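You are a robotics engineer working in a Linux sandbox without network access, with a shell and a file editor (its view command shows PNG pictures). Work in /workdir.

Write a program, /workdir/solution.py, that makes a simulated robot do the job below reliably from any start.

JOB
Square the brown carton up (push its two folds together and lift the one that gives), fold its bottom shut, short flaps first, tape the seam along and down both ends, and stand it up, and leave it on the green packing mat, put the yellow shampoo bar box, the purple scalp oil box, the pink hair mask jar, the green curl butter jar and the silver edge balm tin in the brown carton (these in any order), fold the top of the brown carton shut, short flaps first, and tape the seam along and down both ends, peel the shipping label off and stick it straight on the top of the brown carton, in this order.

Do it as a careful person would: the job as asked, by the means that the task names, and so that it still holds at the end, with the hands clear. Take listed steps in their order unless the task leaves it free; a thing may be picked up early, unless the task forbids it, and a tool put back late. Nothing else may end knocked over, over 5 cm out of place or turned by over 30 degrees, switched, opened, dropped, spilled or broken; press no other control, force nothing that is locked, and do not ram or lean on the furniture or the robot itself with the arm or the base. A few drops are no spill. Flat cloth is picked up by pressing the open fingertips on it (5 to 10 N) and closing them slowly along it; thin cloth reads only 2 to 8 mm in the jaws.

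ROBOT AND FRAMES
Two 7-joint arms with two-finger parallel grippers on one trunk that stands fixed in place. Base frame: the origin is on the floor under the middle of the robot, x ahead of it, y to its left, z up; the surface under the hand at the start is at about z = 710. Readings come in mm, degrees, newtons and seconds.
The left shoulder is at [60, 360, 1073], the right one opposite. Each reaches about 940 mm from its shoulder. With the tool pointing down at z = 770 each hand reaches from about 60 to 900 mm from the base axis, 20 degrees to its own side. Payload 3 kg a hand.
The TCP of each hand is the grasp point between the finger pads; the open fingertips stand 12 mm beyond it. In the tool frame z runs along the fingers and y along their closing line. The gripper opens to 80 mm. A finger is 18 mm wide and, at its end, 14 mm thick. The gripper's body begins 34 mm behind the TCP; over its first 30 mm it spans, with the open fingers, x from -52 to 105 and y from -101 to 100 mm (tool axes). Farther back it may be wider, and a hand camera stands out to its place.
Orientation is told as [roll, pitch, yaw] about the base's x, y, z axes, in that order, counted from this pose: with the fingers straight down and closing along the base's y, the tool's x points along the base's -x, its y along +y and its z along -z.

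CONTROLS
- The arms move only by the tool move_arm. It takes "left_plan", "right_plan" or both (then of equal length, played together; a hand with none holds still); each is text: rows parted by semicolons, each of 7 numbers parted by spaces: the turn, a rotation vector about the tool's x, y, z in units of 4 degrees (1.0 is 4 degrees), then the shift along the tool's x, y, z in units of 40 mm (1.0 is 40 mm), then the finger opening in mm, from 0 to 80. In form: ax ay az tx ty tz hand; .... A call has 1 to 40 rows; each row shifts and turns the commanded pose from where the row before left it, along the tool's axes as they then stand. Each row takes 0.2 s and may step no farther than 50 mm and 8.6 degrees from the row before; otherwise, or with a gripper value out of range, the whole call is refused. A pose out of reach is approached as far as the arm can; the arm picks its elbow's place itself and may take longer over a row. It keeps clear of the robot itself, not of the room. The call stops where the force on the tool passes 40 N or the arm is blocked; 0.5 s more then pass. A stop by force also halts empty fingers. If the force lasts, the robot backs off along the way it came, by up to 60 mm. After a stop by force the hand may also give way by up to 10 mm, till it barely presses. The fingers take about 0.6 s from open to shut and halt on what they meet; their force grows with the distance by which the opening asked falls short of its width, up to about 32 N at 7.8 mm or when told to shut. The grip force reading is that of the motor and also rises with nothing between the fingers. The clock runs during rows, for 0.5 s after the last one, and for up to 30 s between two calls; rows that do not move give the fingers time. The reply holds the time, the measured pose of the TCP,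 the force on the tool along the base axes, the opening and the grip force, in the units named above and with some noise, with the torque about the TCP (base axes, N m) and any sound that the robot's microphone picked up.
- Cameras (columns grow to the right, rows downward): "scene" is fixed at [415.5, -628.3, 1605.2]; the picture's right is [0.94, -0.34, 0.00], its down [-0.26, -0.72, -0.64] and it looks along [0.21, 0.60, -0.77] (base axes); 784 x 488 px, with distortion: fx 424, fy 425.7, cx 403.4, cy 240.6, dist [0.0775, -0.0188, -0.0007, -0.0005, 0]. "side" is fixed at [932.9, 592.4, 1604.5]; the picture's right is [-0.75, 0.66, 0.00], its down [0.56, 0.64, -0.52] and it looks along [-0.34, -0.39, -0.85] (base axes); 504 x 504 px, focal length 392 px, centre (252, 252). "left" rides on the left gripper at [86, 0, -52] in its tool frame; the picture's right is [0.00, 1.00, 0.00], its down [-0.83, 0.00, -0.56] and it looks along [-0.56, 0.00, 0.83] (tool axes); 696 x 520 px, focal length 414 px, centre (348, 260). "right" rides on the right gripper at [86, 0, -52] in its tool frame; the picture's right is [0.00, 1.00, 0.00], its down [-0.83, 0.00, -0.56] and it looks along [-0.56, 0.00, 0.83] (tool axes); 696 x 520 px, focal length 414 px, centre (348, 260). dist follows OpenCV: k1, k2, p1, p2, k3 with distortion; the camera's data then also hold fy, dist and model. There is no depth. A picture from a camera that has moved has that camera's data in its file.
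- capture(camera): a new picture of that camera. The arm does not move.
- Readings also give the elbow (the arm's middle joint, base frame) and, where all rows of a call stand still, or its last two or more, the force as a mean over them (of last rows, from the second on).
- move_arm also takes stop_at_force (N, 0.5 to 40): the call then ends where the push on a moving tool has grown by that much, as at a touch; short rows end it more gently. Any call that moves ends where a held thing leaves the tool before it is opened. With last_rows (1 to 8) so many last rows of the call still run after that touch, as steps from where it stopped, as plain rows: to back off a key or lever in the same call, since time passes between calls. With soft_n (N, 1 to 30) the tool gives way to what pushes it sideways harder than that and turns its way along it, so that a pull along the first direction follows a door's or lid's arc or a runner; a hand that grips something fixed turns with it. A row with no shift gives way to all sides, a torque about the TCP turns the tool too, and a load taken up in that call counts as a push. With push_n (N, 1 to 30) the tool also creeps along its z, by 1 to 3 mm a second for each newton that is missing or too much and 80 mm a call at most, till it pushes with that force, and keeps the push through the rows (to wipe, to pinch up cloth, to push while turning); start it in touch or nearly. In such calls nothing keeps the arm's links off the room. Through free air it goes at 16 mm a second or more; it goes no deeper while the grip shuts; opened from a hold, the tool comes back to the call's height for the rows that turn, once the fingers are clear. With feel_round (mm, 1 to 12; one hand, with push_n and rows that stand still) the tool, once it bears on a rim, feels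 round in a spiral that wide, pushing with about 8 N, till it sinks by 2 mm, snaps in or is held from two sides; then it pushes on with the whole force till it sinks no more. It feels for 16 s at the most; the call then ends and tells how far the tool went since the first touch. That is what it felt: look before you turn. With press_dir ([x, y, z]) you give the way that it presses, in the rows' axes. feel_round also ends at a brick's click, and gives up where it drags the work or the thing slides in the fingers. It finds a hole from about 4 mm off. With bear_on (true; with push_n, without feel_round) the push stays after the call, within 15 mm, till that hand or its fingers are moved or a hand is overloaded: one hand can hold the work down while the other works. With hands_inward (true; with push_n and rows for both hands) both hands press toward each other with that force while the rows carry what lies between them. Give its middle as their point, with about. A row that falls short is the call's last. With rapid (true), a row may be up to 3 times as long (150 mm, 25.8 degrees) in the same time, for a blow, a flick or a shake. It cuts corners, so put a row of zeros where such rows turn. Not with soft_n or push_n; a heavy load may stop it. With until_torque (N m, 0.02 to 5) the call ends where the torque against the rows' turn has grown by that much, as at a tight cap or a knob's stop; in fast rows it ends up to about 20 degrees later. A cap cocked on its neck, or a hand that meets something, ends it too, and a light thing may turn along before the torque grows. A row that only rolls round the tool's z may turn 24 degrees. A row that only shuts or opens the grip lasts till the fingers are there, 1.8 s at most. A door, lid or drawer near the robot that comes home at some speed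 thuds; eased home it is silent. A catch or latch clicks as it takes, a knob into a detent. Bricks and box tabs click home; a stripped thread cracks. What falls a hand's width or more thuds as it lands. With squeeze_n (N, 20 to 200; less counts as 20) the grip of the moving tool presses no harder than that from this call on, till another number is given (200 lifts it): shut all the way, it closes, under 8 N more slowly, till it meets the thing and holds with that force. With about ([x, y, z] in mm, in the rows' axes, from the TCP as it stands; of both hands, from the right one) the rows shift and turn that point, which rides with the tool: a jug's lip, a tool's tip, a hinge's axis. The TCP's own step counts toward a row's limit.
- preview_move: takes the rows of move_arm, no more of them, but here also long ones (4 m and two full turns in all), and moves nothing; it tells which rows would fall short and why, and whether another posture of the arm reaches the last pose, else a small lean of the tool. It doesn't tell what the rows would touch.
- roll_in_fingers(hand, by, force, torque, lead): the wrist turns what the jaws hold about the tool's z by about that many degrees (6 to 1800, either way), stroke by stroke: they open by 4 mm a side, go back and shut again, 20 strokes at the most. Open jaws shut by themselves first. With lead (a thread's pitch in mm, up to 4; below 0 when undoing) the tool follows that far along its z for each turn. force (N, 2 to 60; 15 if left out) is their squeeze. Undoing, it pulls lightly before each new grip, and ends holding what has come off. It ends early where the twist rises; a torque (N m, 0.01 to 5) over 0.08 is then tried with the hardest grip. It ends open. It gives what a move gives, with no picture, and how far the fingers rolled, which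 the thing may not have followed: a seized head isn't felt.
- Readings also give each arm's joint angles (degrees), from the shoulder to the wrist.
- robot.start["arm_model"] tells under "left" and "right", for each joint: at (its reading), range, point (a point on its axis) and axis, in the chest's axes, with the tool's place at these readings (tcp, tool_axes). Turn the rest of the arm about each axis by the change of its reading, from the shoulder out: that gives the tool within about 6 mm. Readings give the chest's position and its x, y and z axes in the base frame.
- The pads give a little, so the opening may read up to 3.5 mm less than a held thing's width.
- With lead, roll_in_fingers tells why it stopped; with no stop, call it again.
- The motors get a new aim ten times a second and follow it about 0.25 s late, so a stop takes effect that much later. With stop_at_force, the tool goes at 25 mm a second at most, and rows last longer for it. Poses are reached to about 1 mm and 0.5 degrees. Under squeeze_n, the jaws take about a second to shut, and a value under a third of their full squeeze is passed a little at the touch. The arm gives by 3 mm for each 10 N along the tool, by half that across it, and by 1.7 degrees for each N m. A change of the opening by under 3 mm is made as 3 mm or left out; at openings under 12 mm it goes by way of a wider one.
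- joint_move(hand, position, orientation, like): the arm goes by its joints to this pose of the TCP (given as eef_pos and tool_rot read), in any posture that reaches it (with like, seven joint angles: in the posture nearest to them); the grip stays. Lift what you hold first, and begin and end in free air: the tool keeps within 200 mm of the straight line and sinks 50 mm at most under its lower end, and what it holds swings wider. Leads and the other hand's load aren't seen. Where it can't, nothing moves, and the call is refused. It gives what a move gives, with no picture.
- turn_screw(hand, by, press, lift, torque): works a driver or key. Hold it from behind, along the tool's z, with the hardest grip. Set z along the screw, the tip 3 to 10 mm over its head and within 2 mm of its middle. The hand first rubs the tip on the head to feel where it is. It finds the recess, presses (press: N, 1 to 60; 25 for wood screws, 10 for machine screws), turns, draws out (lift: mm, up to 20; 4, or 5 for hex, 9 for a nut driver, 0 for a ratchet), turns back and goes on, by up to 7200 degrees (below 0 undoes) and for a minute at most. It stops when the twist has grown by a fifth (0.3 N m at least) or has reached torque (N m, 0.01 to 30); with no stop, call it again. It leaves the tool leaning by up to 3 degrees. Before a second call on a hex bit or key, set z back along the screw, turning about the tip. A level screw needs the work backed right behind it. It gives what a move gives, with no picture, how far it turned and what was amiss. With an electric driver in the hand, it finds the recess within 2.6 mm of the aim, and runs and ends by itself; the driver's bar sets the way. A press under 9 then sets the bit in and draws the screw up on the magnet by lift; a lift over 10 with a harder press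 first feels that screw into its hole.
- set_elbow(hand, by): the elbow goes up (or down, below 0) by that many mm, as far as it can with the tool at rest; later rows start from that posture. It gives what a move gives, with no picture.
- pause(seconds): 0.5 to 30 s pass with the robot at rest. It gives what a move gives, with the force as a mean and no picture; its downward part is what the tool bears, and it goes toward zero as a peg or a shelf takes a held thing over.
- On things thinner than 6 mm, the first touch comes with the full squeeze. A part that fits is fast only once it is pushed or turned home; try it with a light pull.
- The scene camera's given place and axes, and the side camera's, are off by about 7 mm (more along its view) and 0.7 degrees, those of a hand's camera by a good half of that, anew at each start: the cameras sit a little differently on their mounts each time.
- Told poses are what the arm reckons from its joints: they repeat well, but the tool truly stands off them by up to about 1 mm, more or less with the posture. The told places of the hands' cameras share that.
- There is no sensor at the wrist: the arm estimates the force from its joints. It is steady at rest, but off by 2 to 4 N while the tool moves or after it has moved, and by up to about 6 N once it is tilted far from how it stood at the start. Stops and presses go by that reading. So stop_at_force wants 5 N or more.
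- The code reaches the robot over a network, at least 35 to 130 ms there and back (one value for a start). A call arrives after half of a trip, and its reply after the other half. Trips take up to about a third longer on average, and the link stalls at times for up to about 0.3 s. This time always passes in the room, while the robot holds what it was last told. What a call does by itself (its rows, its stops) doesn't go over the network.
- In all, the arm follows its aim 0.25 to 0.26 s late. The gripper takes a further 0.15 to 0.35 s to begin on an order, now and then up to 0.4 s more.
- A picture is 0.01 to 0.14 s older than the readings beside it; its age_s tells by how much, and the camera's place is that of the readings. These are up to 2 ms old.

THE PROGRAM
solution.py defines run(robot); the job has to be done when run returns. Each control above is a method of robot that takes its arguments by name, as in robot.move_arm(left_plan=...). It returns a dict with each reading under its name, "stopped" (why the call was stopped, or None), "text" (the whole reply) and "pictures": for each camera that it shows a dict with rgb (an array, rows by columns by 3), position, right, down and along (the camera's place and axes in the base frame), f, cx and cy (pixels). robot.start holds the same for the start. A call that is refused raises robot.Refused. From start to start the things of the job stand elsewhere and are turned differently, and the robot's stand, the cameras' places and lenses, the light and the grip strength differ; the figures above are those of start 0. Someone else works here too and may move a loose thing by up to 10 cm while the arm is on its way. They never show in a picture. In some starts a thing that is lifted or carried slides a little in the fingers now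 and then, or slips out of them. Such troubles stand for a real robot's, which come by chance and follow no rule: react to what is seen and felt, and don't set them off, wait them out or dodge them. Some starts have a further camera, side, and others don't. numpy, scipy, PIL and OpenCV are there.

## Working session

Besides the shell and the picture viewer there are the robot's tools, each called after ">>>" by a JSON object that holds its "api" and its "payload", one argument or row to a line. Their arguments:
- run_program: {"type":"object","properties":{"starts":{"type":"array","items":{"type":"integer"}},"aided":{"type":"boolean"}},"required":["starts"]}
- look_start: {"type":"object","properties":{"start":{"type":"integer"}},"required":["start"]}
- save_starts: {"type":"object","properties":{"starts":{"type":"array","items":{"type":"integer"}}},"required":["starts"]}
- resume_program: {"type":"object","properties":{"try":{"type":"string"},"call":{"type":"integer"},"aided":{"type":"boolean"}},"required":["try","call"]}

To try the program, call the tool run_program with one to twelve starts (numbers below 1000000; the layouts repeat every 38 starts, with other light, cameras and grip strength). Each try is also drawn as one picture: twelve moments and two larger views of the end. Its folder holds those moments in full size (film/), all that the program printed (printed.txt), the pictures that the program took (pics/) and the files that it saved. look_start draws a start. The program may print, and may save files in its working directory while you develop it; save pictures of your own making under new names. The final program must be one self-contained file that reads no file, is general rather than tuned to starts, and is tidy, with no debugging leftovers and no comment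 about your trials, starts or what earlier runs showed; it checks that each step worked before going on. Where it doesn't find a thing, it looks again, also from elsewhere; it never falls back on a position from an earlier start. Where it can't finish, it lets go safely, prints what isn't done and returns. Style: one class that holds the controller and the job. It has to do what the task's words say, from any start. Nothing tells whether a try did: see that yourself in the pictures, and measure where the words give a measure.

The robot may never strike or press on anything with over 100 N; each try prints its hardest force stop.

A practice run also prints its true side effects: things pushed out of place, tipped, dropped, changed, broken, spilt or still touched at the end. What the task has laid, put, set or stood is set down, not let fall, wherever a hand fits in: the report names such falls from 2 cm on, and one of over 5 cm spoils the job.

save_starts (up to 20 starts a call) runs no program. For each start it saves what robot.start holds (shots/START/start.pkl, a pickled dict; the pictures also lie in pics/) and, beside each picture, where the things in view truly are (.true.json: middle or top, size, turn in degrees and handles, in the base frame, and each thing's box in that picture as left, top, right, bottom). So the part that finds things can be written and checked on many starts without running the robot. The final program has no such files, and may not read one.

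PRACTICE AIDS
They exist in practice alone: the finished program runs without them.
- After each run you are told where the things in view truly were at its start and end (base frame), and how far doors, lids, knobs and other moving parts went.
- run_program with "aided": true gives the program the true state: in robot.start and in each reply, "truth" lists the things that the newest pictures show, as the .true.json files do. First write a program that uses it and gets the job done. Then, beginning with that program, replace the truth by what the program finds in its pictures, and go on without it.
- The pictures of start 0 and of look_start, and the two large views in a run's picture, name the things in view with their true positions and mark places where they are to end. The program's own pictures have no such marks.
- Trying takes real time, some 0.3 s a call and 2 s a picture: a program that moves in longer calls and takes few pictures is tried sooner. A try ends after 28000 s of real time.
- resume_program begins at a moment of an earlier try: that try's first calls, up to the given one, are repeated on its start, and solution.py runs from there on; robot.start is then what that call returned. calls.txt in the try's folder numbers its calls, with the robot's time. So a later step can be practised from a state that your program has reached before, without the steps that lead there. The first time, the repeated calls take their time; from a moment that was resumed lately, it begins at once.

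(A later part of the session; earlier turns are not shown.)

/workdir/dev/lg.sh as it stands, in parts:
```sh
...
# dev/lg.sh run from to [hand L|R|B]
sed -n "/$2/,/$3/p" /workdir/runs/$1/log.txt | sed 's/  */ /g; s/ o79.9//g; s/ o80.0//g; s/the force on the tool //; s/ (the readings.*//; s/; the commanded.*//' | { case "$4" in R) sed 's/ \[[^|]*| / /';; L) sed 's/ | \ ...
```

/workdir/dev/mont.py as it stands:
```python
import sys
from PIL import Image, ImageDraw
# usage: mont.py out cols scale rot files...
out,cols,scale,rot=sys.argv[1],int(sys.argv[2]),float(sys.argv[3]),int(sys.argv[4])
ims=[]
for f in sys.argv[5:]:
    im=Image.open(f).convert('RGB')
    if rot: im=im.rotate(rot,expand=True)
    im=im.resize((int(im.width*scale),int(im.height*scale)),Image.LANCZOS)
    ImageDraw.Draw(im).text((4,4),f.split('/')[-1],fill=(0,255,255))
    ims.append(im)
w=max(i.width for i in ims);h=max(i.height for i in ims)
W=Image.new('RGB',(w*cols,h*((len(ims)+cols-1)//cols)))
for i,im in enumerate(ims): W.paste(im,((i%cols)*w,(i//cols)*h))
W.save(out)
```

>>> {"api": "run_program", "payload": {
  "starts": [0,1,19,28,20],
  "aided": true
}}

```text
start 0: the program ran to its end; ended at 704 s after 364 calls; force stops 1, the hardest at 40 N; side effects: pk carton does not stay where it was left; picture: runs/062_start0/film.png
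truly, at the start (base frame, mm): brown carton middle [675.0, 123.0, 714.0], turned -85.0 degrees; green packing mat top [660.0, 55.0, 712.0], turned -90.0 degrees; yellow shampoo bar box middle [687.0, 489.0, 725.0], turned -23.0 degrees; brown carton inside top [631.0, 119.0, 790.0], turned -85.0 degrees; purple scalp oil box middle [729.0, 384.0, 727.0], turned -65.0 degrees; pink hair mask jar middle [592.0, 341.0, 731.0], turned 34.0 degrees; green curl butter jar middle [403.0, 332.0, 731.0], turned 111.0 degrees; silver edge balm tin middle [920.0, 211.0, 724.0], turned 70.0 degrees; shipping label middle [706.0, -417.0, 785.0], turned -95.0 degrees; brown carton back bottom flap middle [600.0, -34.0, 723.0], turned to 0.0 degrees (shut 90.0, open 0.0); brown carton right bottom flap middle [607.0, -64.0, 716.0], turned to -0.0 degrees (shut 90.0, open 0.0); brown carton back wall middle [689.0, -26.0, 723.0], turned to 178.0 degrees (shut 90.0, open 0.0); brown carton front bottom flap middle [586.0, 115.0, 714.0], turned to 0.0 degrees (shut 90.0, open 0.0); brown carton right wall middle [692.0, -56.0, 716.0], turned to 2.0 degrees (shut 90.0, open 0.0); brown carton left bottom flap middle [588.0, 146.0, 720.0], turned to 0.0 degrees (shut 90.0, open 0.0); red tape gun middle [620.0, -250.0, 739.0], turned 0.0 degrees
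truly, at the end (base frame, mm): brown carton middle [637.0, -91.0, 764.0], turned -175.0 degrees; green packing mat top [660.0, 55.0, 712.0], turned -90.0 degrees; shipping label middle [663.0, -3.0, 817.0], turned 6.0 degrees; brown carton front top flap middle [634.0, -53.0, 815.0], turned to 90.2 degrees (shut 90.0, open 0.0); brown carton left top flap middle [695.0, -10.0, 811.0], turned to 89.9 degrees (shut 90.0, open 0.0); brown carton back top flap middle [620.0, 23.0, 815.0], turned to 90.2 degrees (shut 90.0, open 0.0); brown carton left wall middle [733.0, -5.0, 764.0], turned to 87.4 degrees (shut 90.0, open 0.0); brown carton right top flap middle [558.0, -20.0, 811.0], turned to 89.9 degrees (shut 90.0, open 0.0); brown carton back wall middle [616.0, 61.0, 764.0], turned to 92.6 degrees (shut 90.0, open 0.0); brown carton right wall middle [520.0, -25.0, 764.0], turned to 87.4 degrees (shut 90.0, open 0.0); red tape gun middle [619.0, -250.0, 739.0], turned 1.0 degrees; carton leaflet middle [959.0, -68.0, 843.0], turned -90.0 degrees; label feeder middle [731.0, -419.0, 747.0], turned -95.0 degrees
truly, parts that move: brown carton back bottom flap turns from 90 (shut) to 0 (open) degrees: 0 at the start, -2.3 to 90.3 on the way, 90 at the end; brown carton right bottom flap turns from 90 (shut) to 0 (open) degrees: -0 at the start, -0 to 154.6 on the way, 89.7 at the end; brown carton back wall turns from 90 (shut) to 0 (open) degrees: 178 at the start, 45 to 178 on the way, 92.6 at the end; brown carton front bottom flap turns from 90 (shut) to 0 (open) degrees: 0 at the start, -1.4 to 90.3 on the way, 90 at the end; brown carton right wall turns from 90 (shut) to 0 (open) degrees: 2 at the start, 2 to 135 on the way, 87.4 at the end; brown carton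 left bottom flap turns from 90 (shut) to 0 (open) degrees: 0 at the start, 0 to 153.9 on the way, 89.7 at the end; brown carton left wall turns from 90 (shut) to 0 (open) degrees: 2 at the start, 2 to 135 on the way, 87.4 at the end; brown carton left top flap turns from 90 (shut) to 0 (open) degrees: 0 at the start, -140.2 to 130.6 on the way, 89.9 at the end
FAILED a hand did not get where it was sent (stopped in row 4 (right hand): the force on the tool passed its limit at 40 N (the readings are from after the stop); the commanded pose is now the measured one) [('stick_label', 808), ('go', 259)]

start 1: the program ran to its end; ended at 761 s after 385 calls; force stops 0; side effects: none; picture: runs/062_start1/film.png
truly, at the start (base frame, mm): brown carton middle [697.0, 243.0, 714.0], turned -147.0 degrees; green packing mat top [760.0, 155.0, 712.0], turned -90.0 degrees; yellow shampoo bar box middle [585.0, 519.0, 725.0], turned 135.0 degrees; brown carton inside top [673.0, 281.0, 790.0], turned -147.0 degrees; purple scalp oil box middle [792.0, 544.0, 727.0], turned -161.0 degrees; pink hair mask jar middle [881.0, 450.0, 731.0], turned 81.0 degrees; green curl butter jar middle [654.0, 613.0, 731.0], turned 45.0 degrees; silver edge balm tin middle [782.0, 408.0, 724.0], turned 80.0 degrees; shipping label middle [651.0, -298.0, 785.0], turned -99.0 degrees; brown carton right top flap middle [592.0, 74.0, 716.0], turned to -0.0 degrees (shut 90.0, open 0.0); brown carton back top flap middle [620.0, 87.0, 723.0], turned to 0.0 degrees (shut 90.0, open 0.0); brown carton back wall middle [571.0, 162.0, 723.0], turned to 178.0 degrees (shut 90.0, open 0.0); brown carton front bottom flap middle [649.0, 318.0, 714.0], turned to 0.0 degrees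 (shut 90.0, open 0.0); brown carton left bottom flap middle [676.0, 331.0, 720.0], turned to 0.0 degrees (shut 90.0, open 0.0); brown carton back bottom flap middle [523.0, 236.0, 723.0], turned to 0.0 degrees (shut 90.0, open 0.0); brown carton right bottom flap middle [500.0, 216.0, 716.0], turned to -0.0 degrees (shut 90.0, open 0.0)
truly, at the end (base frame, mm): brown carton middle [737.0, 8.0, 764.0], turned 178.0 degrees; green packing mat top [760.0, 155.0, 712.0], turned -90.0 degrees; yellow shampoo bar box middle [669.0, 96.0, 734.0], turned -92.0 degrees; purple scalp oil box middle [747.0, 92.0, 774.0], turned 87.0 degrees; pink hair mask jar middle [740.0, 96.0, 736.0], turned -42.0 degrees; green curl butter jar middle [677.0, 92.0, 770.0], turned 132.0 degrees; silver edge balm tin middle [801.0, 88.0, 733.0], turned 167.0 degrees; shipping label middle [737.0, 53.0, 817.0], turned -92.0 degrees; brown carton front top flap middle [739.0, 47.0, 815.0], turned to 90.2 degrees (shut 90.0, open 0.0); brown carton back top flap middle [736.0, 124.0, 815.0], turned to 90.2 degrees (shut 90.0, open 0.0); brown carton right top flap middle [669.0, 89.0, 811.0], turned to 89.9 degrees (shut 90.0, open 0.0); label feeder middle [677.0, -302.0, 747.0], turned -99.0 degrees; brown carton back wall middle [738.0, 162.0, 764.0], turned to 92.2 degrees (shut 90.0, open 0.0); red tape gun middle [804.0, -146.0, 739.0], turned -4.0 degrees; brown carton right wall middle [631.0, 90.0, 764.0], turned to 87.8 degrees (shut 90.0, open 0.0); brown carton left top flap middle [806.0, 81.0, 811.0], turned to 89.9 degrees (shut 90.0, open 0.0)
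truly, parts that move: brown carton right top flap turns from 90 (shut) to 0 (open) degrees: -0 at the start, -141.9 to 103.6 on the way, 89.9 at the end; brown carton back top flap turns from 90 (shut) to 0 (open) degrees: 0 at the start, -33.9 to 90.3 on the way, 90.2 at the end; brown carton back wall turns from 90 (shut) to 0 (open) degrees: 178 at the start, 45 to 178 on the way, 92.2 at the end; brown carton front bottom flap turns from 90 (shut) to 0 (open) degrees: 0 at the start, -1.2 to 90.3 on the way, 90 at the end; brown carton left bottom flap turns from 90 (shut) to 0 (open) degrees: 0 at the start, 0 to 148.9 on the way, 89.7 at the end; brown carton back bottom flap turns from 90 (shut) to 0 (open) degrees: 0 at the start, -2.5 to 90.3 on the way, 90 at the end; brown carton right bottom flap turns from 90 (shut) to 0 (open) degrees: -0 at the start, -0 to 153.8 on the way, 89.7 at the end; brown carton right wall turns from 90 (shut) to 0 (open) degrees: 2 at the start, 2 to 135 on the way, 87.8 at the end
DONE

start 19: the program ran to its end; ended at 50 s after 33 calls; force stops 1, the hardest at 40 N; side effects: none; picture: runs/062_start19/film.png
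truly, at the start (base frame, mm): brown carton middle [507.0, -6.0, 715.0], turned 167.0 degrees; green packing mat top [610.0, 5.0, 712.0], turned -90.0 degrees; yellow shampoo bar box middle [378.0, 316.0, 725.0], turned -56.0 degrees; brown carton inside top [515.0, 38.0, 792.0], turned 167.0 degrees; purple scalp oil box middle [740.0, 249.0, 727.0], turned -177.0 degrees; pink hair mask jar middle [724.0, 319.0, 731.0], turned -160.0 degrees; green curl butter jar middle [542.0, 348.0, 731.0], turned 83.0 degrees; silver edge balm tin middle [830.0, 312.0, 724.0], turned -94.0 degrees; shipping label middle [624.0, -432.0, 785.0], turned -89.0 degrees; brown carton left top flap middle [516.0, -95.0, 723.0], turned to 0.0 degrees (shut 90.0, open 0.0); brown carton front top flap middle [486.0, -92.0, 715.0], turned to 0.1 degrees (shut 90.0, open 0.0); brown carton left wall middle [536.0, -13.0, 723.0], turned to 2.0 degrees (shut 90.0, open 0.0); brown carton back bottom flap middle [381.0, 116.0, 720.0], turned to 0.0 degrees (shut 90.0, open 0.0); red tape gun middle [628.0, -290.0, 739.0], turned 0.0 degrees; brown carton right bottom flap middle [351.0, 119.0, 712.0], turned to -0.0 degrees (shut 90.0, open 0.0); brown carton front bottom flap middle [527.0, 81.0, 716.0], turned to 0.3 degrees (shut 90.0, open 0.0)
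truly, at the end (base frame, mm): brown carton middle [608.0, 80.0, 714.0], turned -91.0 degrees; green packing mat top [610.0, 5.0, 712.0], turned -90.0 degrees; yellow shampoo bar box middle [378.0, 316.0, 725.0], turned -56.0 degrees; brown carton inside top [563.0, 81.0, 790.0], turned -91.0 degrees; purple scalp oil box middle [740.0, 249.0, 727.0], turned -177.0 degrees; pink hair mask jar middle [724.0, 319.0, 731.0], turned -160.0 degrees; green curl butter jar middle [542.0, 348.0, 731.0], turned 83.0 degrees; silver edge balm tin middle [830.0, 312.0, 724.0], turned -94.0 degrees; shipping label middle [624.0, -432.0, 785.0], turned -89.0 degrees; brown carton right wall middle [603.0, -100.0, 716.0], turned to 2.0 degrees (shut 90.0, open 0.0); brown carton left wall middle [608.0, 110.0, 720.0], turned to 2.0 degrees (shut 90.0, open 0.0); red tape gun middle [628.0, -290.0, 739.0], turned 0.0 degrees; brown carton back wall middle [604.0, -70.0, 723.0], turned to 178.0 degrees (shut 90.0, open 0.0); brown carton right top flap middle [688.0, -102.0, 716.0], turned to -0.0 degrees (shut 90.0, open 0.0); brown carton left top flap middle [693.0, 108.0, 720.0], turned to 0.2 degrees (shut 90.0, open 0.0); brown carton left bottom flap middle [523.0, 112.0, 720.0], turned to 0.4 degrees (shut 90.0, open 0.0)
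truly, parts that move: brown carton left top flap turns from 90 (shut) to 0 (open) degrees: 0 at the start, 0 to 0.4 on the way, 0.2 at the end; brown carton front top flap turns from 90 (shut) to 0 (open) degrees: 0.1 at the start, 0 to 0.1 on the way, 0 at the end; brown carton left wall turns from 90 (shut) to 0 (open) degrees: 2 at the start, 2 to 2 on the way, 2 at the end; brown carton back bottom flap turns from 90 (shut) to 0 (open) degrees: 0 at the start, 0 to 0 on the way, 0 at the end; brown carton right bottom flap turns from 90 (shut) to 0 (open) degrees: -0 at the start, -0 to -0 on the way, -0 at the end; brown carton front bottom flap turns from 90 (shut) to 0 (open) degrees: 0.3 at the start, -0.1 to 0.3 on the way, 0 at the end; brown carton left bottom flap turns from 90 (shut) to 0 (open) degrees: 0 at the start, 0 to 0.5 on the way, 0.4 at the end; brown carton back wall turns from 90 (shut) to 0 (open) degrees: 178 at the start, 178 to 178 on the way, 178 at the end
FAILED a hand did not get where it was sent (stopped in row 3 (left hand): the force on the tool passed its limit at 40 N (the readings are from after the stop); the commanded pose is now the measured one) [('square_up', 391), ('pair', 264), ('go', 259)]

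start 28: the program ran to its end; ended at 29 s after 24 calls; force stops 1, the hardest at 40 N; side effects: none; picture: runs/062_start28/film.png
truly, at the start (base frame, mm): brown carton middle [624.0, 121.0, 714.0], turned -99.0 degrees; green packing mat top [660.0, 55.0, 712.0], turned -90.0 degrees; yellow shampoo bar box middle [743.0, 443.0, 725.0], turned -3.0 degrees; brown carton inside top [580.0, 128.0, 790.0], turned -99.0 degrees; purple scalp oil box middle [681.0, 324.0, 727.0], turned 159.0 degrees; pink hair mask jar middle [469.0, 297.0, 731.0], turned 44.0 degrees; green curl butter jar middle [538.0, 427.0, 731.0], turned 76.0 degrees; silver edge balm tin middle [459.0, 169.0, 724.0], turned -141.0 degrees; shipping label middle [479.0, -404.0, 785.0], turned -94.0 degrees; brown carton right wall middle [595.0, -57.0, 716.0], turned to 2.0 degrees (shut 90.0, open 0.0); brown carton right bottom flap middle [511.0, -43.0, 716.0], turned to -0.0 degrees (shut 90.0, open 0.0); brown carton back wall middle [600.0, -27.0, 723.0], turned to 178.0 degrees (shut 90.0, open 0.0); brown carton back bottom flap middle [512.0, -12.0, 723.0], turned to 0.0 degrees (shut 90.0, open 0.0); brown carton right top flap middle [679.0, -70.0, 716.0], turned to -0.0 degrees (shut 90.0, open 0.0); brown carton back top flap middle [688.0, -41.0, 723.0], turned to 0.0 degrees (shut 90.0, open 0.0); red tape gun middle [669.0, -239.0, 739.0], turned 0.0 degrees
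truly, at the end (base frame, mm): brown carton middle [641.0, 131.0, 714.0], turned -91.0 degrees; green packing mat top [660.0, 55.0, 712.0], turned -90.0 degrees; yellow shampoo bar box middle [743.0, 443.0, 725.0], turned -3.0 degrees; brown carton inside top [596.0, 132.0, 790.0], turned -91.0 degrees; purple scalp oil box middle [681.0, 324.0, 727.0], turned 159.0 degrees; pink hair mask jar middle [469.0, 297.0, 731.0], turned 44.0 degrees; green curl butter jar middle [538.0, 427.0, 731.0], turned 76.0 degrees; silver edge balm tin middle [459.0, 169.0, 724.0], turned -141.0 degrees; shipping label middle [479.0, -404.0, 785.0], turned -94.0 degrees; brown carton right wall middle [637.0, -49.0, 716.0], turned to 2.0 degrees (shut 90.0, open 0.0); brown carton left wall middle [641.0, 161.0, 720.0], turned to 2.0 degrees (shut 90.0, open 0.0); brown carton back wall middle [638.0, -19.0, 723.0], turned to 178.0 degrees (shut 90.0, open 0.0); red tape gun middle [669.0, -239.0, 739.0], turned 0.0 degrees; brown carton right top flap middle [722.0, -50.0, 716.0], turned to -0.0 degrees (shut 90.0, open 0.0); brown carton right bottom flap middle [552.0, -47.0, 716.0], turned to -0.0 degrees (shut 90.0, open 0.0); brown carton left bottom flap middle [556.0, 163.0, 720.0], turned to 0.0 degrees (shut 90.0, open 0.0)
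truly, parts that move: brown carton right wall turns from 90 (shut) to 0 (open) degrees: 2 at the start, 2 to 2 on the way, 2 at the end; brown carton right bottom flap turns from 90 (shut) to 0 (open) degrees: -0 at the start, -0 to -0 on the way, -0 at the end; brown carton back wall turns from 90 (shut) to 0 (open) degrees: 178 at the start, 178 to 178 on the way, 178 at the end; brown carton back bottom flap turns from 90 (shut) to 0 (open) degrees: 0 at the start, 0 to 0 on the way, 0 at the end; brown carton right top flap turns from 90 (shut) to 0 (open) degrees: -0 at the start, -0 to -0 on the way, -0 at the end; brown carton back top flap turns from 90 (shut) to 0 (open) degrees: 0 at the start, 0 to 0 on the way, 0 at the end; brown carton left bottom flap turns from 90 (shut) to 0 (open) degrees: 0 at the start, 0 to 0 on the way, 0 at the end; brown carton front bottom flap turns from 90 (shut) to 0 (open) degrees: 0 at the start, 0 to 0.1 on the way, 0.1 at the end
FAILED a hand did not get where it was sent (stopped in row 3 (left hand): the force on the tool passed its limit at 40 N (the readings are from after the stop); the commanded pose is now the measured one) [('square_up', 391), ('pair', 264), ('go', 259)]

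start 20: the program crashed; ended at 75 s after 42 calls; force stops 0; side effects: none; picture: runs/062_start20/film.png
truly, at the start (base frame, mm): green packing mat top [710.0, 105.0, 712.0], turned -90.0 degrees; yellow shampoo bar box middle [677.0, 552.0, 725.0], turned -147.0 degrees; brown carton inside top [709.0, 135.0, 790.0], turned -180.0 degrees; purple scalp oil box middle [902.0, 491.0, 727.0], turned 148.0 degrees; pink hair mask jar middle [852.0, 365.0, 731.0], turned -124.0 degrees; green curl butter jar middle [663.0, 363.0, 731.0], turned -79.0 degrees; silver edge balm tin middle [582.0, 404.0, 724.0], turned 96.0 degrees; shipping label middle [561.0, -364.0, 785.0], turned -90.0 degrees; brown carton left top flap middle [740.0, 6.0, 720.0], turned to 0.0 degrees (shut 90.0, open 0.0); brown carton front top flap middle [710.0, 2.0, 714.0], turned to 0.0 degrees (shut 90.0, open 0.0); brown carton back top flap middle [560.0, 1.0, 723.0], turned to 0.0 degrees (shut 90.0, open 0.0); brown carton back bottom flap middle [559.0, 179.0, 723.0], turned to 0.0 degrees (shut 90.0, open 0.0); brown carton left wall middle [740.0, 91.0, 720.0], turned to 2.0 degrees (shut 90.0, open 0.0); brown carton right bottom flap middle [529.0, 175.0, 716.0], turned to -0.0 degrees (shut 90.0, open 0.0); red tape gun middle [743.0, -204.0, 739.0], turned 5.0 degrees; brown carton back wall middle [560.0, 90.0, 723.0], turned to 178.0 degrees (shut 90.0, open 0.0)
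truly, at the end (base frame, mm): brown carton middle [667.0, 89.0, 714.0], turned -91.0 degrees; yellow shampoo bar box middle [677.0, 552.0, 725.0], turned -147.0 degrees; purple scalp oil box middle [902.0, 491.0, 727.0], turned 148.0 degrees; pink hair mask jar middle [852.0, 365.0, 731.0], turned -124.0 degrees; green curl butter jar middle [663.0, 376.0, 731.0], turned -80.0 degrees; silver edge balm tin middle [582.0, 404.0, 724.0], turned 96.0 degrees; shipping label middle [561.0, -364.0, 785.0], turned -90.0 degrees; brown carton left wall middle [668.0, 193.0, 791.0], turned to 87.8 degrees (shut 90.0, open 0.0); brown carton right wall middle [666.0, -21.0, 791.0], turned to 87.8 degrees (shut 90.0, open 0.0); brown carton left bottom flap middle [583.0, 194.0, 791.0], turned to 0.4 degrees (shut 90.0, open 0.0); brown carton right bottom flap middle [581.0, -20.0, 790.0], turned to -0.0 degrees (shut 90.0, open 0.0); brown carton back wall middle [667.0, 83.0, 867.0], turned to 92.2 degrees (shut 90.0, open 0.0); brown carton back bottom flap middle [578.0, 84.0, 867.0], turned to 0.5 degrees (shut 90.0, open 0.0); brown carton left top flap middle [753.0, 192.0, 791.0], turned to 0.0 degrees (shut 90.0, open 0.0); brown carton right top flap middle [751.0, -22.0, 790.0], turned to -0.0 degrees (shut 90.0, open 0.0); brown carton back top flap middle [756.0, 82.0, 867.0], turned to 0.4 degrees (shut 90.0, open 0.0)
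truly, parts that move: brown carton left top flap turns from 90 (shut) to 0 (open) degrees: 0 at the start, 0 to 0 on the way, 0 at the end; brown carton front top flap turns from 90 (shut) to 0 (open) degrees: 0 at the start, 0 to 0.1 on the way, 0.1 at the end; brown carton back top flap turns from 90 (shut) to 0 (open) degrees: 0 at the start, 0 to 0.6 on the way, 0.4 at the end; brown carton back bottom flap turns from 90 (shut) to 0 (open) degrees: 0 at the start, 0 to 0.6 on the way, 0.5 at the end; brown carton left wall turns from 90 (shut) to 0 (open) degrees: 2 at the start, 2 to 135 on the way, 87.8 at the end; brown carton right bottom flap turns from 90 (shut) to 0 (open) degrees: -0 at the start, -0 to -0 on the way, -0 at the end; brown carton back wall turns from 90 (shut) to 0 (open) degrees: 178 at the start, 45 to 178 on the way, 92.2 at the end; brown carton right top flap turns from 90 (shut) to 0 (open) degrees: -0 at the start, -0.1 to -0 on the way, -0 at the end
Traceback (most recent call last):
  File "solution.py", line 932, in run
    try: b.run(); print('DONE')
         ~~~~~^^
  File "solution.py", line 847, in run
    part()
    ~~~~^^
  File "solution.py", line 832, in <lambda>
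    ('square the carton up', self.align_flat, self.square_up, lambda: look('lying'), self.stand_bottom_up),
                                                                      ~~~~^^^^^^^^^
  File "solution.py", line 911, in see_carton
    old = s.carton; s.carton = s.true_carton(state, d); s.fresh = d
                               ~~~~~~~~~~~~~^^^^^^^^^^
  File "solution.py", line 901, in true_carton
    c = d['brown carton']
        ~^^^^^^^^^^^^^^^^
KeyError: 'brown carton'
```

View /workdir/runs/062_start1/film.png

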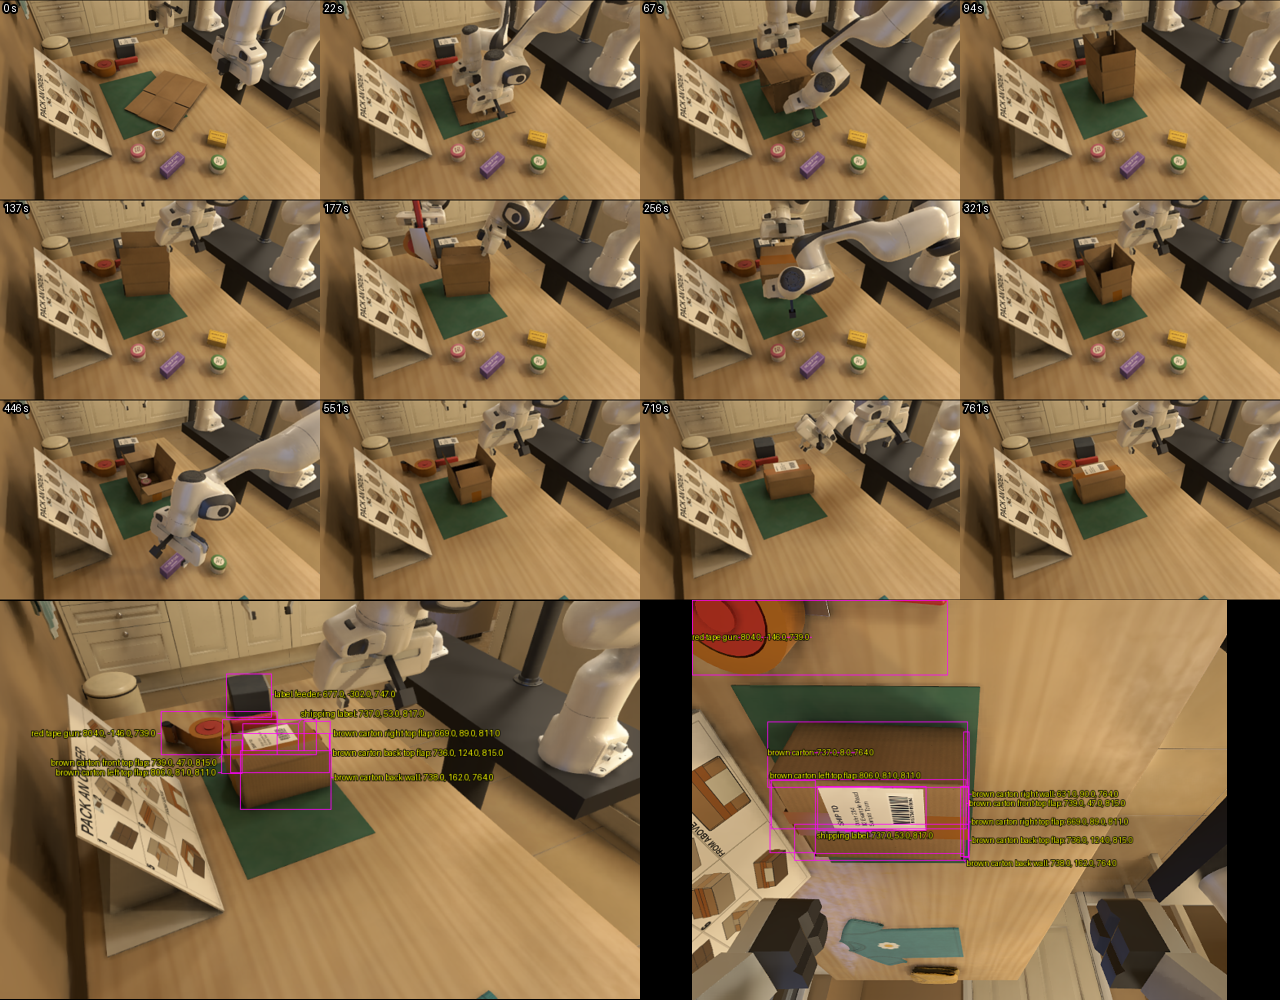

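```bash
cd /workdir; sed -n '391p;808p' solution.py; for r in 062_start19 062_start28 061_start19 061_start28 062_start20 062_start0; do echo $r; grep -A0 "square_up" runs/$r/log.txt | head -4 | sed 's/  */ /g; s/ o[0-9.]*//g' | cut -c1-170; done; grep -h "LOOK flat" runs/062_start19/log.txt runs/062_start28/log.txt runs/061_start19/log.txt | cut -c1-100; grep "stick_label" runs/062_start0/log.txt | sed 's/  */ /g; s/ \[[^|]*| / /' | cut -c1-90; grep -B3 -A1 MOVED runs/062_start20/log.txt | sed 's/  */ /g' | cut -c1-200
```

```text
        self.pair(lambda s, v: folds(s, *v), [(4, 0), (7, 28), (14, 28)], step=4, rest=1)
            self.go(right=dab(x, -3.5), step=4, rest=2)
062_start19
 47 square_up:389 [611,203,760] F[0,0,2] M-0.13 | [604,-192,762] F[0,-1,0] M0.03 C[608,79,714] y-91 t0 lw=2 rw=2 
 48 square_up:390 [612,202,725] F[0,0,5] M-0.06 | [603,-191,727] F[1,0,1] M0.05 C[608,79,714] y-91 t0 lw=2 rw=2 
 50 square_up:391 [611,199,726] F[0,0,2] M0.1 | [603,-186,727] F[0,-1,1] M0.0 C[608,80,714] y-91 t0 lw=2 rw=2 stopped in row 3 (left hand): the forcen the tool passed its
062_start28
 26 square_up:389 [642,254,759] F[-1,1,-1] M0.0 | [636,-141,761] F[0,-1,1] M-0.06 C[640,130,714] y-91 t0 lw=2 rw=2 
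 28 square_up:390 [642,253,725] F[-1,1,4] M0.02 | [636,-140,726] F[0,0,0] M-0.01 C[640,130,714] y-91 t0 lw=2 rw=2 
 29 square_up:391 [642,251,725] F[-2,1,2] M-0.01 | [635,-135,726] F[0,0,0] M0.01 C[641,131,714] y-91 t0 lw=2 rw=2 stopped in row 3 (left hand): the forcen the tool passed
061_start19
 46 square_up:365 [611,205,759] F[1,1,1] M0.11 | [603,-190,761] F[0,-2,0] M0.04 C[608,80,714] y-91 t0 lw=2 rw=2 
 48 square_up:366 [610,204,725] F[-3,0,6] M-0.03 | [604,-189,726] F[2,0,3] M0.18 C[608,80,714] y-91 t0 lw=2 rw=2 
 51 square_up:367 [612,195,726] F[0,27,8] M0.16 | [605,-179,754] F[-1,-25,4] M-0.02 C[609,80,714] y-91 t0 lw=13 rw=12 
 54 square_up:368 [611,197,726] F[0,6,3] M0.03 | [604,-164,804] F[0,-7,2] M0.04 C[608,83,720] y-91 t4 lw=24 rw=24 
061_start28
 26 square_up:365 [641,255,759] F[0,0,0] M0.1 | [636,-142,762] F[1,-1,0] M0.14 C[640,130,714] y-91 t0 lw=2 rw=2 
 28 square_up:366 [642,254,725] F[0,1,1] M0.12 | [635,-140,726] F[1,-1,1] M0.06 C[640,130,714] y-91 t0 lw=2 rw=2 
 31 square_up:367 [642,245,726] F[-5,29,6] M0.02 | [636,-130,753] F[-2,-25,4] M-0.28 C[643,130,714] y-91 t0 lw=12 rw=12 
 34 square_up:368 [642,247,726] F[0,6,2] M0.05 | [636,-115,804] F[0,-8,1] M-0.07 C[642,132,719] y-91 t3 lw=26 rw=26 
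062_start20
 42 square_up:389 [666,304,759] F[0,0,2] M0.08 | [666,-90,762] F[1,1,0] M0.01 C[666,180,714] y-90 t0 lw=2 rw=2 
 44 square_up:390 [667,303,724] F[0,2,3] M0.19 | [666,-90,727] F[1,-1,0] M-0.19 C[666,180,714] y-90 t0 lw=2 rw=2 
 47 square_up:391 [667,294,725] F[1,27,5] M0.23 | [668,-79,754] F[0,-25,4] M-0.19 C[666,180,714] y-90 t0 lw=12 rw=12 
 50 square_up:392 [667,296,725] F[0,7,4] M0.11 | [666,-65,805] F[0,-8,0] M0.0 C[665,181,719] y-90 t3 lw=26 rw=26 
062_start0
 27 square_up:389 [642,254,760] F[0,1,2] M-0.16 | [642,-140,762] F[-1,-1,-2] M-0.06 C[642,130,714] y-90 t0 lw=2 rw=2 
 28 square_up:390 [642,253,725] F[0,2,0] M-0.09 | [642,-140,727] F[-1,1,-1] M-0.14 C[642,130,714] y-90 t0 lw=2 rw=2 
 32 square_up:391 [643,244,725] F[-2,27,4] M-0.09 | [644,-129,754] F[-2,-24,1] M-0.19 C[646,130,714] y-90 t0 lw=13 rw=13 
 35 square_up:392 [642,246,725] F[0,6,4] M-0.05 | [642,-114,804] F[0,-6,-1] M-0.06 C[645,131,718] y-90 t3 lw=27 rw=27 
LOOK flat [434,11] -103.0 off [0,0] 0 C[507,-6,715] y167 t2
LOOK flat [603,5] -53.0 off [-2,0] -2 C[663,50,714] y-143 t0 rw=2
LOOK flat [607,4] -1.0 off [2,-1] -1 C[608,79,714] y-91 t0 lw=2 rw=2
LOOK flat [612,47] -9.0 off [0,0] 0 C[624,121,714] y-99 t0 lw=2 rw=2
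LOOK flat [639,55] -1.0 off [-1,0] -1 C[640,130,714] y-91 t0 lw=2 rw=2
LOOK flat [434,11] -103.0 off [0,0] 0 C[507,-6,715] y167 t2
LOOK flat [602,6] -53.0 off [-3,1] -2 C[662,51,714] y-143 t0 rw=2
LOOK flat [607,5] -1.0 off [2,0] -1 C[608,80,714] y-91 t0 lw=2 rw=2
 672 stick_label:791 [648,-412,907] F[-1,0,0] M-0.06 o39.8 C[637,-93,764] y-175 t90 fbf=90
 674 stick_label:792 [648,-412,826] F[0,-2,0] M-0.2 o39.8 C[637,-93,764] y-175 t90 fbf=90 
 677 stick_label:793 [680,-414,829] F[0,-3,-1] M-0.07 o39.8 C[637,-93,764] y-175 t90 fbf=9
 678 stick_label:795 [673,-414,823] F[1,0,-2] M-0.05 o19.9 C[637,-93,764] y-175 t90 fbf=90
 680 stick_label:795 [664,-413,818] F[2,-2,-1] M-0.09 o0.3 C[637,-93,764] y-175 t90 fbf=90
 684 stick_label:796 [698,-416,964] F[0,-1,-1] M-0.16 o0.3 C[637,-93,764] y-175 t90 fbf=90
 688 stick_label:797 [615,-50,924] F[-1,0,-3] M-0.39 o0.3 C[637,-93,764] y-175 t90 btf=90 
 693 stick_label:798 [581,-54,845] F[-1,-1,1] M-0.13 o0.3 C[636,-94,764] y-175 t90 btf=90 
 694 stick_label:799 [587,-53,851] F[-2,-2,-2] M-0.43 o16.2 C[636,-93,764] y-175 t90 btf=9
 698 stick_label:800 [539,-58,900] F[0,1,-2] M-0.29 o16.2 C[636,-93,764] y-175 t90 btf=90 
 702 stick_label:805 [667,-46,878] F[1,1,-2] M0.04 o24.4 C[636,-93,764] y-175 t90 btf=90 f
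 703 stick_label:807 [668,-47,837] F[-2,0,-1] M-0.15 o24.4 C[636,-93,764] y-175 t90 btf=90
 704 stick_label:808 [667,-46,829] F[-2,2,-1] M-0.21 o24.4 C[637,-91,764] y-175 t90 btf=90
 50 square_up:392 [667,296,725] F[0,7,4] M0.11 o39.8 | [666,-65,805] F[0,-8,0] M0.0 o40.0 C[665,181,719] y-90 t3 lw=26 rw=26 
 58 square_up:396 [666,123,890] F[2,7,-1] M0.12 o39.8 | [666,-54,869] F[0,-5,-1] M0.0 o40.0 C[664,49,799] y-90 t55 lw=135 rw=135 
 62 square_up:398 [667,123,890] F[1,6,-1] M0.16 o39.8 | [666,-54,869] F[1,-5,-1] M0.02 o40.0 C[665,49,799] y-90 t55 lw=135 rw=135 
MOVED green curl butter jar [663,363,731] [664,366,731] 0
 69 square_up:399 [670,219,748] F[-1,-3,24] M0.21 o39.8 | [665,-36,874] F[0,0,0] M0.02 o40.0 C[667,89,714] y-91 t0 lw=88 rw=88 
MOVED green curl butter jar [664,366,731] [665,373,731] 0
 70 square_up:401 [670,226,749] F[1,-5,19] M0.15 o39.8 | [666,-51,881] F[0,0,0] M-0.03 o40.0 C[667,89,714] y-91 t0 lw=88 rw=88 
MOVED green curl butter jar [665,373,731] [663,376,731] 0
 71 square_up:402 [666,248,819] F[1,1,-1] M0.07 o39.8 | [666,-101,922] F[0,-1,0] M-0.13 o40.0 C[667,89,714] y-91 t0 lw=88 rw=88 
```

```bash
cd /workdir && grep -A1 "stick_label:80[5-9]" runs/062_start0/log.txt | sed 's/  */ /g; s/ \[[^|]*| / /' | cut -c1-260 | tail -4;  grep "stick_label:8\|push_onto" runs/062_start1/log.txt | sed 's/  */ /g; s/ \[[^|]*| / /' | cut -c1-80; for r in 056 057 058; do echo $r; head -14 runs/${r}_start0/printed.txt | sed 's/  */ /g' | cut -c1-150; done
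```

```text
 702 stick_label:805 [667,-46,878] F[1,1,-2] M0.04 o24.4 C[636,-93,764] y-175 t90 btf=90 ftf=90 lbf=90 ltf=90 lw=87 rtf=90 
 703 stick_label:807 [668,-47,837] F[-2,0,-1] M-0.15 o24.4 C[636,-93,764] y-175 t90 btf=90 fbf=90 ftf=90 lbf=90 ltf=90 lw=87 rtf=90 
 704 stick_label:808 [667,-46,829] F[-2,2,-1] M-0.21 o24.4 C[637,-91,764] y-175 t90 btf=90 fbf=90 ftf=90 lbf=90 ltf=90 lw=87 rtf=90 stopped in row 4 (right hand): the force on the tool passed its limit at 40 N (the readings are from after the stop); the comman
 q [-59,-30,51,144,27,59,-117] [22,42,6,95,-6,44,26]
 720 stick_label:800 [593,71,902] F[0,2,0] M-0.06 o16.3 C[675,12,764] y170 t90 b
 723 stick_label:805 [719,50,880] F[0,-1,0] M-0.08 o24.1 C[675,12,764] y170 t90 
 724 stick_label:807 [720,49,837] F[0,0,0] M-0.06 o24.1 C[675,12,764] y170 t90 b
 726 stick_label:808 [719,50,829] F[-1,-1,7] M-0.03 o24.4 C[675,12,764] y170 t90
 727 stick_label:809 [719,49,840] F[1,0,-1] M-0.06 o24.1 C[675,12,764] y170 t90 
 728 stick_label:807 [682,56,838] F[2,0,0] M0.05 o24.1 C[675,12,764] y170 t90 bt
 729 stick_label:808 [682,56,829] F[-2,-1,6] M0.04 o24.4 C[675,12,764] y170 t90 
 730 stick_label:809 [682,56,840] F[1,-1,-1] M0.1 o24.1 C[675,12,764] y170 t90 b
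 731 stick_label:807 [645,62,838] F[1,1,1] M0.05 o24.1 C[675,12,764] y170 t90 bt
 733 stick_label:808 [644,63,829] F[-2,-1,7] M0.07 o24.4 C[675,12,764] y170 t90 
 734 stick_label:809 [644,62,840] F[0,-1,0] M0.06 o24.1 C[675,12,764] y170 t90 b
 748 push_onto_mat:821 [556,111,894] F[1,-1,0] M0.0 o79.9 C[675,12,764] y170 t90
 749 push_onto_mat:822 [555,112,804] F[1,0,0] M-0.01 o79.9 C[675,12,764] y170 t9
 752 push_onto_mat:823 [620,88,803] F[0,0,0] M-0.03 o79.9 C[737,8,764] y178 t90 
 754 push_onto_mat:824 [600,88,893] F[2,-1,0] M0.12 o79.9 C[737,8,764] y178 t90 
056
18 0.7 [(6, 10, 2.0, np.float64(376.5)), (9, 15, 2.0, np.float64(376.7)), (11, 18, 2.0, np.float64(376.5)), (13, 22, 2.0, np.float64(376.2)), (15, 26,
 rest 2.0
35 0.7 [(6, 10, 2.0, np.float64(376.6)), (9, 16, 2.0, np.float64(376.5)), (11, 20, 2.0, np.float64(376.3)), (13, 24, 2.0, np.float64(376.1)), (15, 28,
 rest 2.0
8 0.7 [(6, 9, 2.0, np.float64(376.8)), (9, 15, 2.0, np.float64(376.7)), (11, 19, 2.0, np.float64(376.5)), (13, 23, 2.0, np.float64(376.4)), (15, 26, 4
 rest 2.0
0 0.7 [(6, 10, 2.0, np.float64(376.7)), (9, 16, 2.0, np.float64(376.7)), (11, 19, 2.0, np.float64(376.6)), (13, 23, 2.0, np.float64(376.5)), (15, 27, 
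 rest 2.0
18 3.0 [(6, 9, 2.0, np.float64(376.7)), (9, 15, 2.0, np.float64(376.4)), (11, 19, 2.0, np.float64(376.3)), (13, 22, 8.3, np.float64(375.5))]
 rest 2.0
60 0.7 [(6, 11, 2.0, np.float64(376.7)), (9, 16, 2.0, np.float64(376.2)), (11, 20, 2.0, np.float64(376.4)), (13, 23, 2.0, np.float64(376.4)), (15, 27,
 rest 2.0
057
18 2 2 0 0 (13, 23, 1, 6.7)
18 3.8 2 0 0 (17, 31, 1, 2.1)
18 3 3.5 0 0 (17, 30, 2, 8.0)
18 3 1 0 0 (17, 31, 3, 8.4)
13 3 2 0 0 (17, 30, 1, 6.3)
26 3 2 0 0 (17, 30, 2, 2.1)
18 3 2 5 0 (17, 29, 2, 2.1)
18 3 2 0 5 (17, 30, 2, 2.0)
18 3 2 5 5 (17, 30, 2, 2.1)
18 1 2 5 5 (17, 32, 1, 2.0)
18 3 3.5 5 5 (17, 31, 0, 2.1)
18 1 1 -5 -5 (13, 26, 3, 8.3)
18 1 1 5 -5 (11, 20, -2, 8.3)
18 3 2 5 -5 (15, 27, 1, 8.5)
058
35 1 1 8 -8 (9, 16, 3, 11.1)
35 1 1 12 -12 (11, 21, 5, 15.1)
25 1 1 12 -12 (7, 15, 6, 10.7)
Traceback (most recent call last):
 File "solution.py", line 852, in run
 s.pair(lambda k, p: folds(k, p), [3, -7], step=6); s.pair(lambda k: raised(folds(k, -8), 25))
 ~~~~~~^^^^^^^^^^^^^^^^^^^^^^^^^^^^^^^^^^^^^^^^^^^
 File "solution.py", line 250, in pair
 self.go(*paths, jaws=None if opening is None else dict.fromkeys(HANDS, opening), **options)
 ~~~~~~~^^^^^^^^^^^^^^^^^^^^^^^^^^^^^^^^^^^^^^^^^^^^^^^^^^^^^^^^^^^^^^^^^^^^^^^^^^^^^^^^^^^^
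```

```bash
cd /workdir && ls runs/062_start0/*.png | tail -4; ls runs/062_start0/film; python dev/mont.py v/a.png 2 0.9 0 runs/062_start0/*failed_scene.png runs/062_start0/*failed_side.png
```

```text
runs/062_start0/061_label_right.png
runs/062_start0/062_failed_scene.png
runs/062_start0/063_failed_side.png
runs/062_start0/film.png
00_0s.png
01_27s.png
02_72s.png
03_98s.png
04_125s.png
05_180s.png
06_226s.png
07_318s.png
08_393s.png
09_490s.png
10_688s.png
11_704s.png
```

View /workdir/v/a.png

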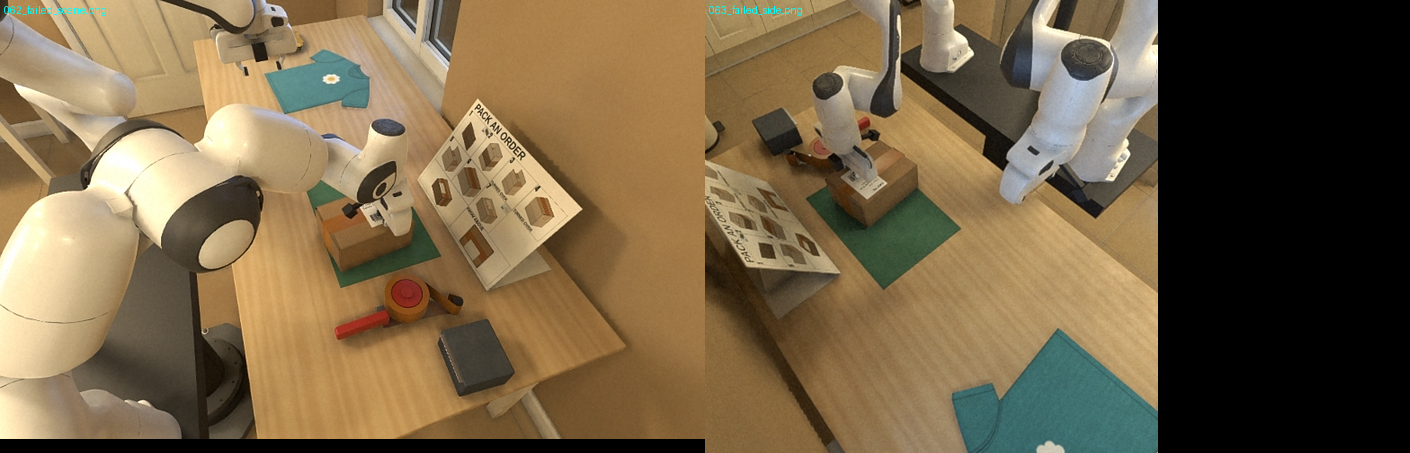

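```bash
cd /workdir && python - <<'E'
from PIL import Image
a=Image.open('runs/062_start0/film/10_688s.png'); b=Image.open('runs/062_start0/film/11_704s.png'); print(a.size)
c=Image.open('runs/062_start0/061_label_right.png').rotate(180)
W=Image.new('RGB',(a.width*2,a.height+c.height)); W.paste(a,(0,0)); W.paste(b,(a.width,0)); W.paste(c,(0,a.height)); 
d=Image.open('runs/062_start0/063_failed_side.png').crop((90,110,260,280)).resize((520,520),Image.LANCZOS); W.paste(d,(700,a.height)); W.save('v/a.png')
E
grep -n "" runs/062_start0/calls.txt | tail -16 | cut -c1-100
```

```text
(640, 400)
349:349 668.6 s capture
350:350 672.0 s move_arm
351:351 673.5 s move_arm
352:352 676.9 s move_arm
353:353 678.3 s move_arm
354:354 679.7 s move_arm
355:355 683.8 s move_arm
356:356 688.0 s move_arm
357:357 692.8 s move_arm
358:358 694.4 s move_arm
359:359 698.5 s move_arm
360:360 701.7 s move_arm
361:361 702.7 s move_arm
362:362 704.1 s move_arm
363:363 704.2 s capture
364:364 704.4 s capture
```

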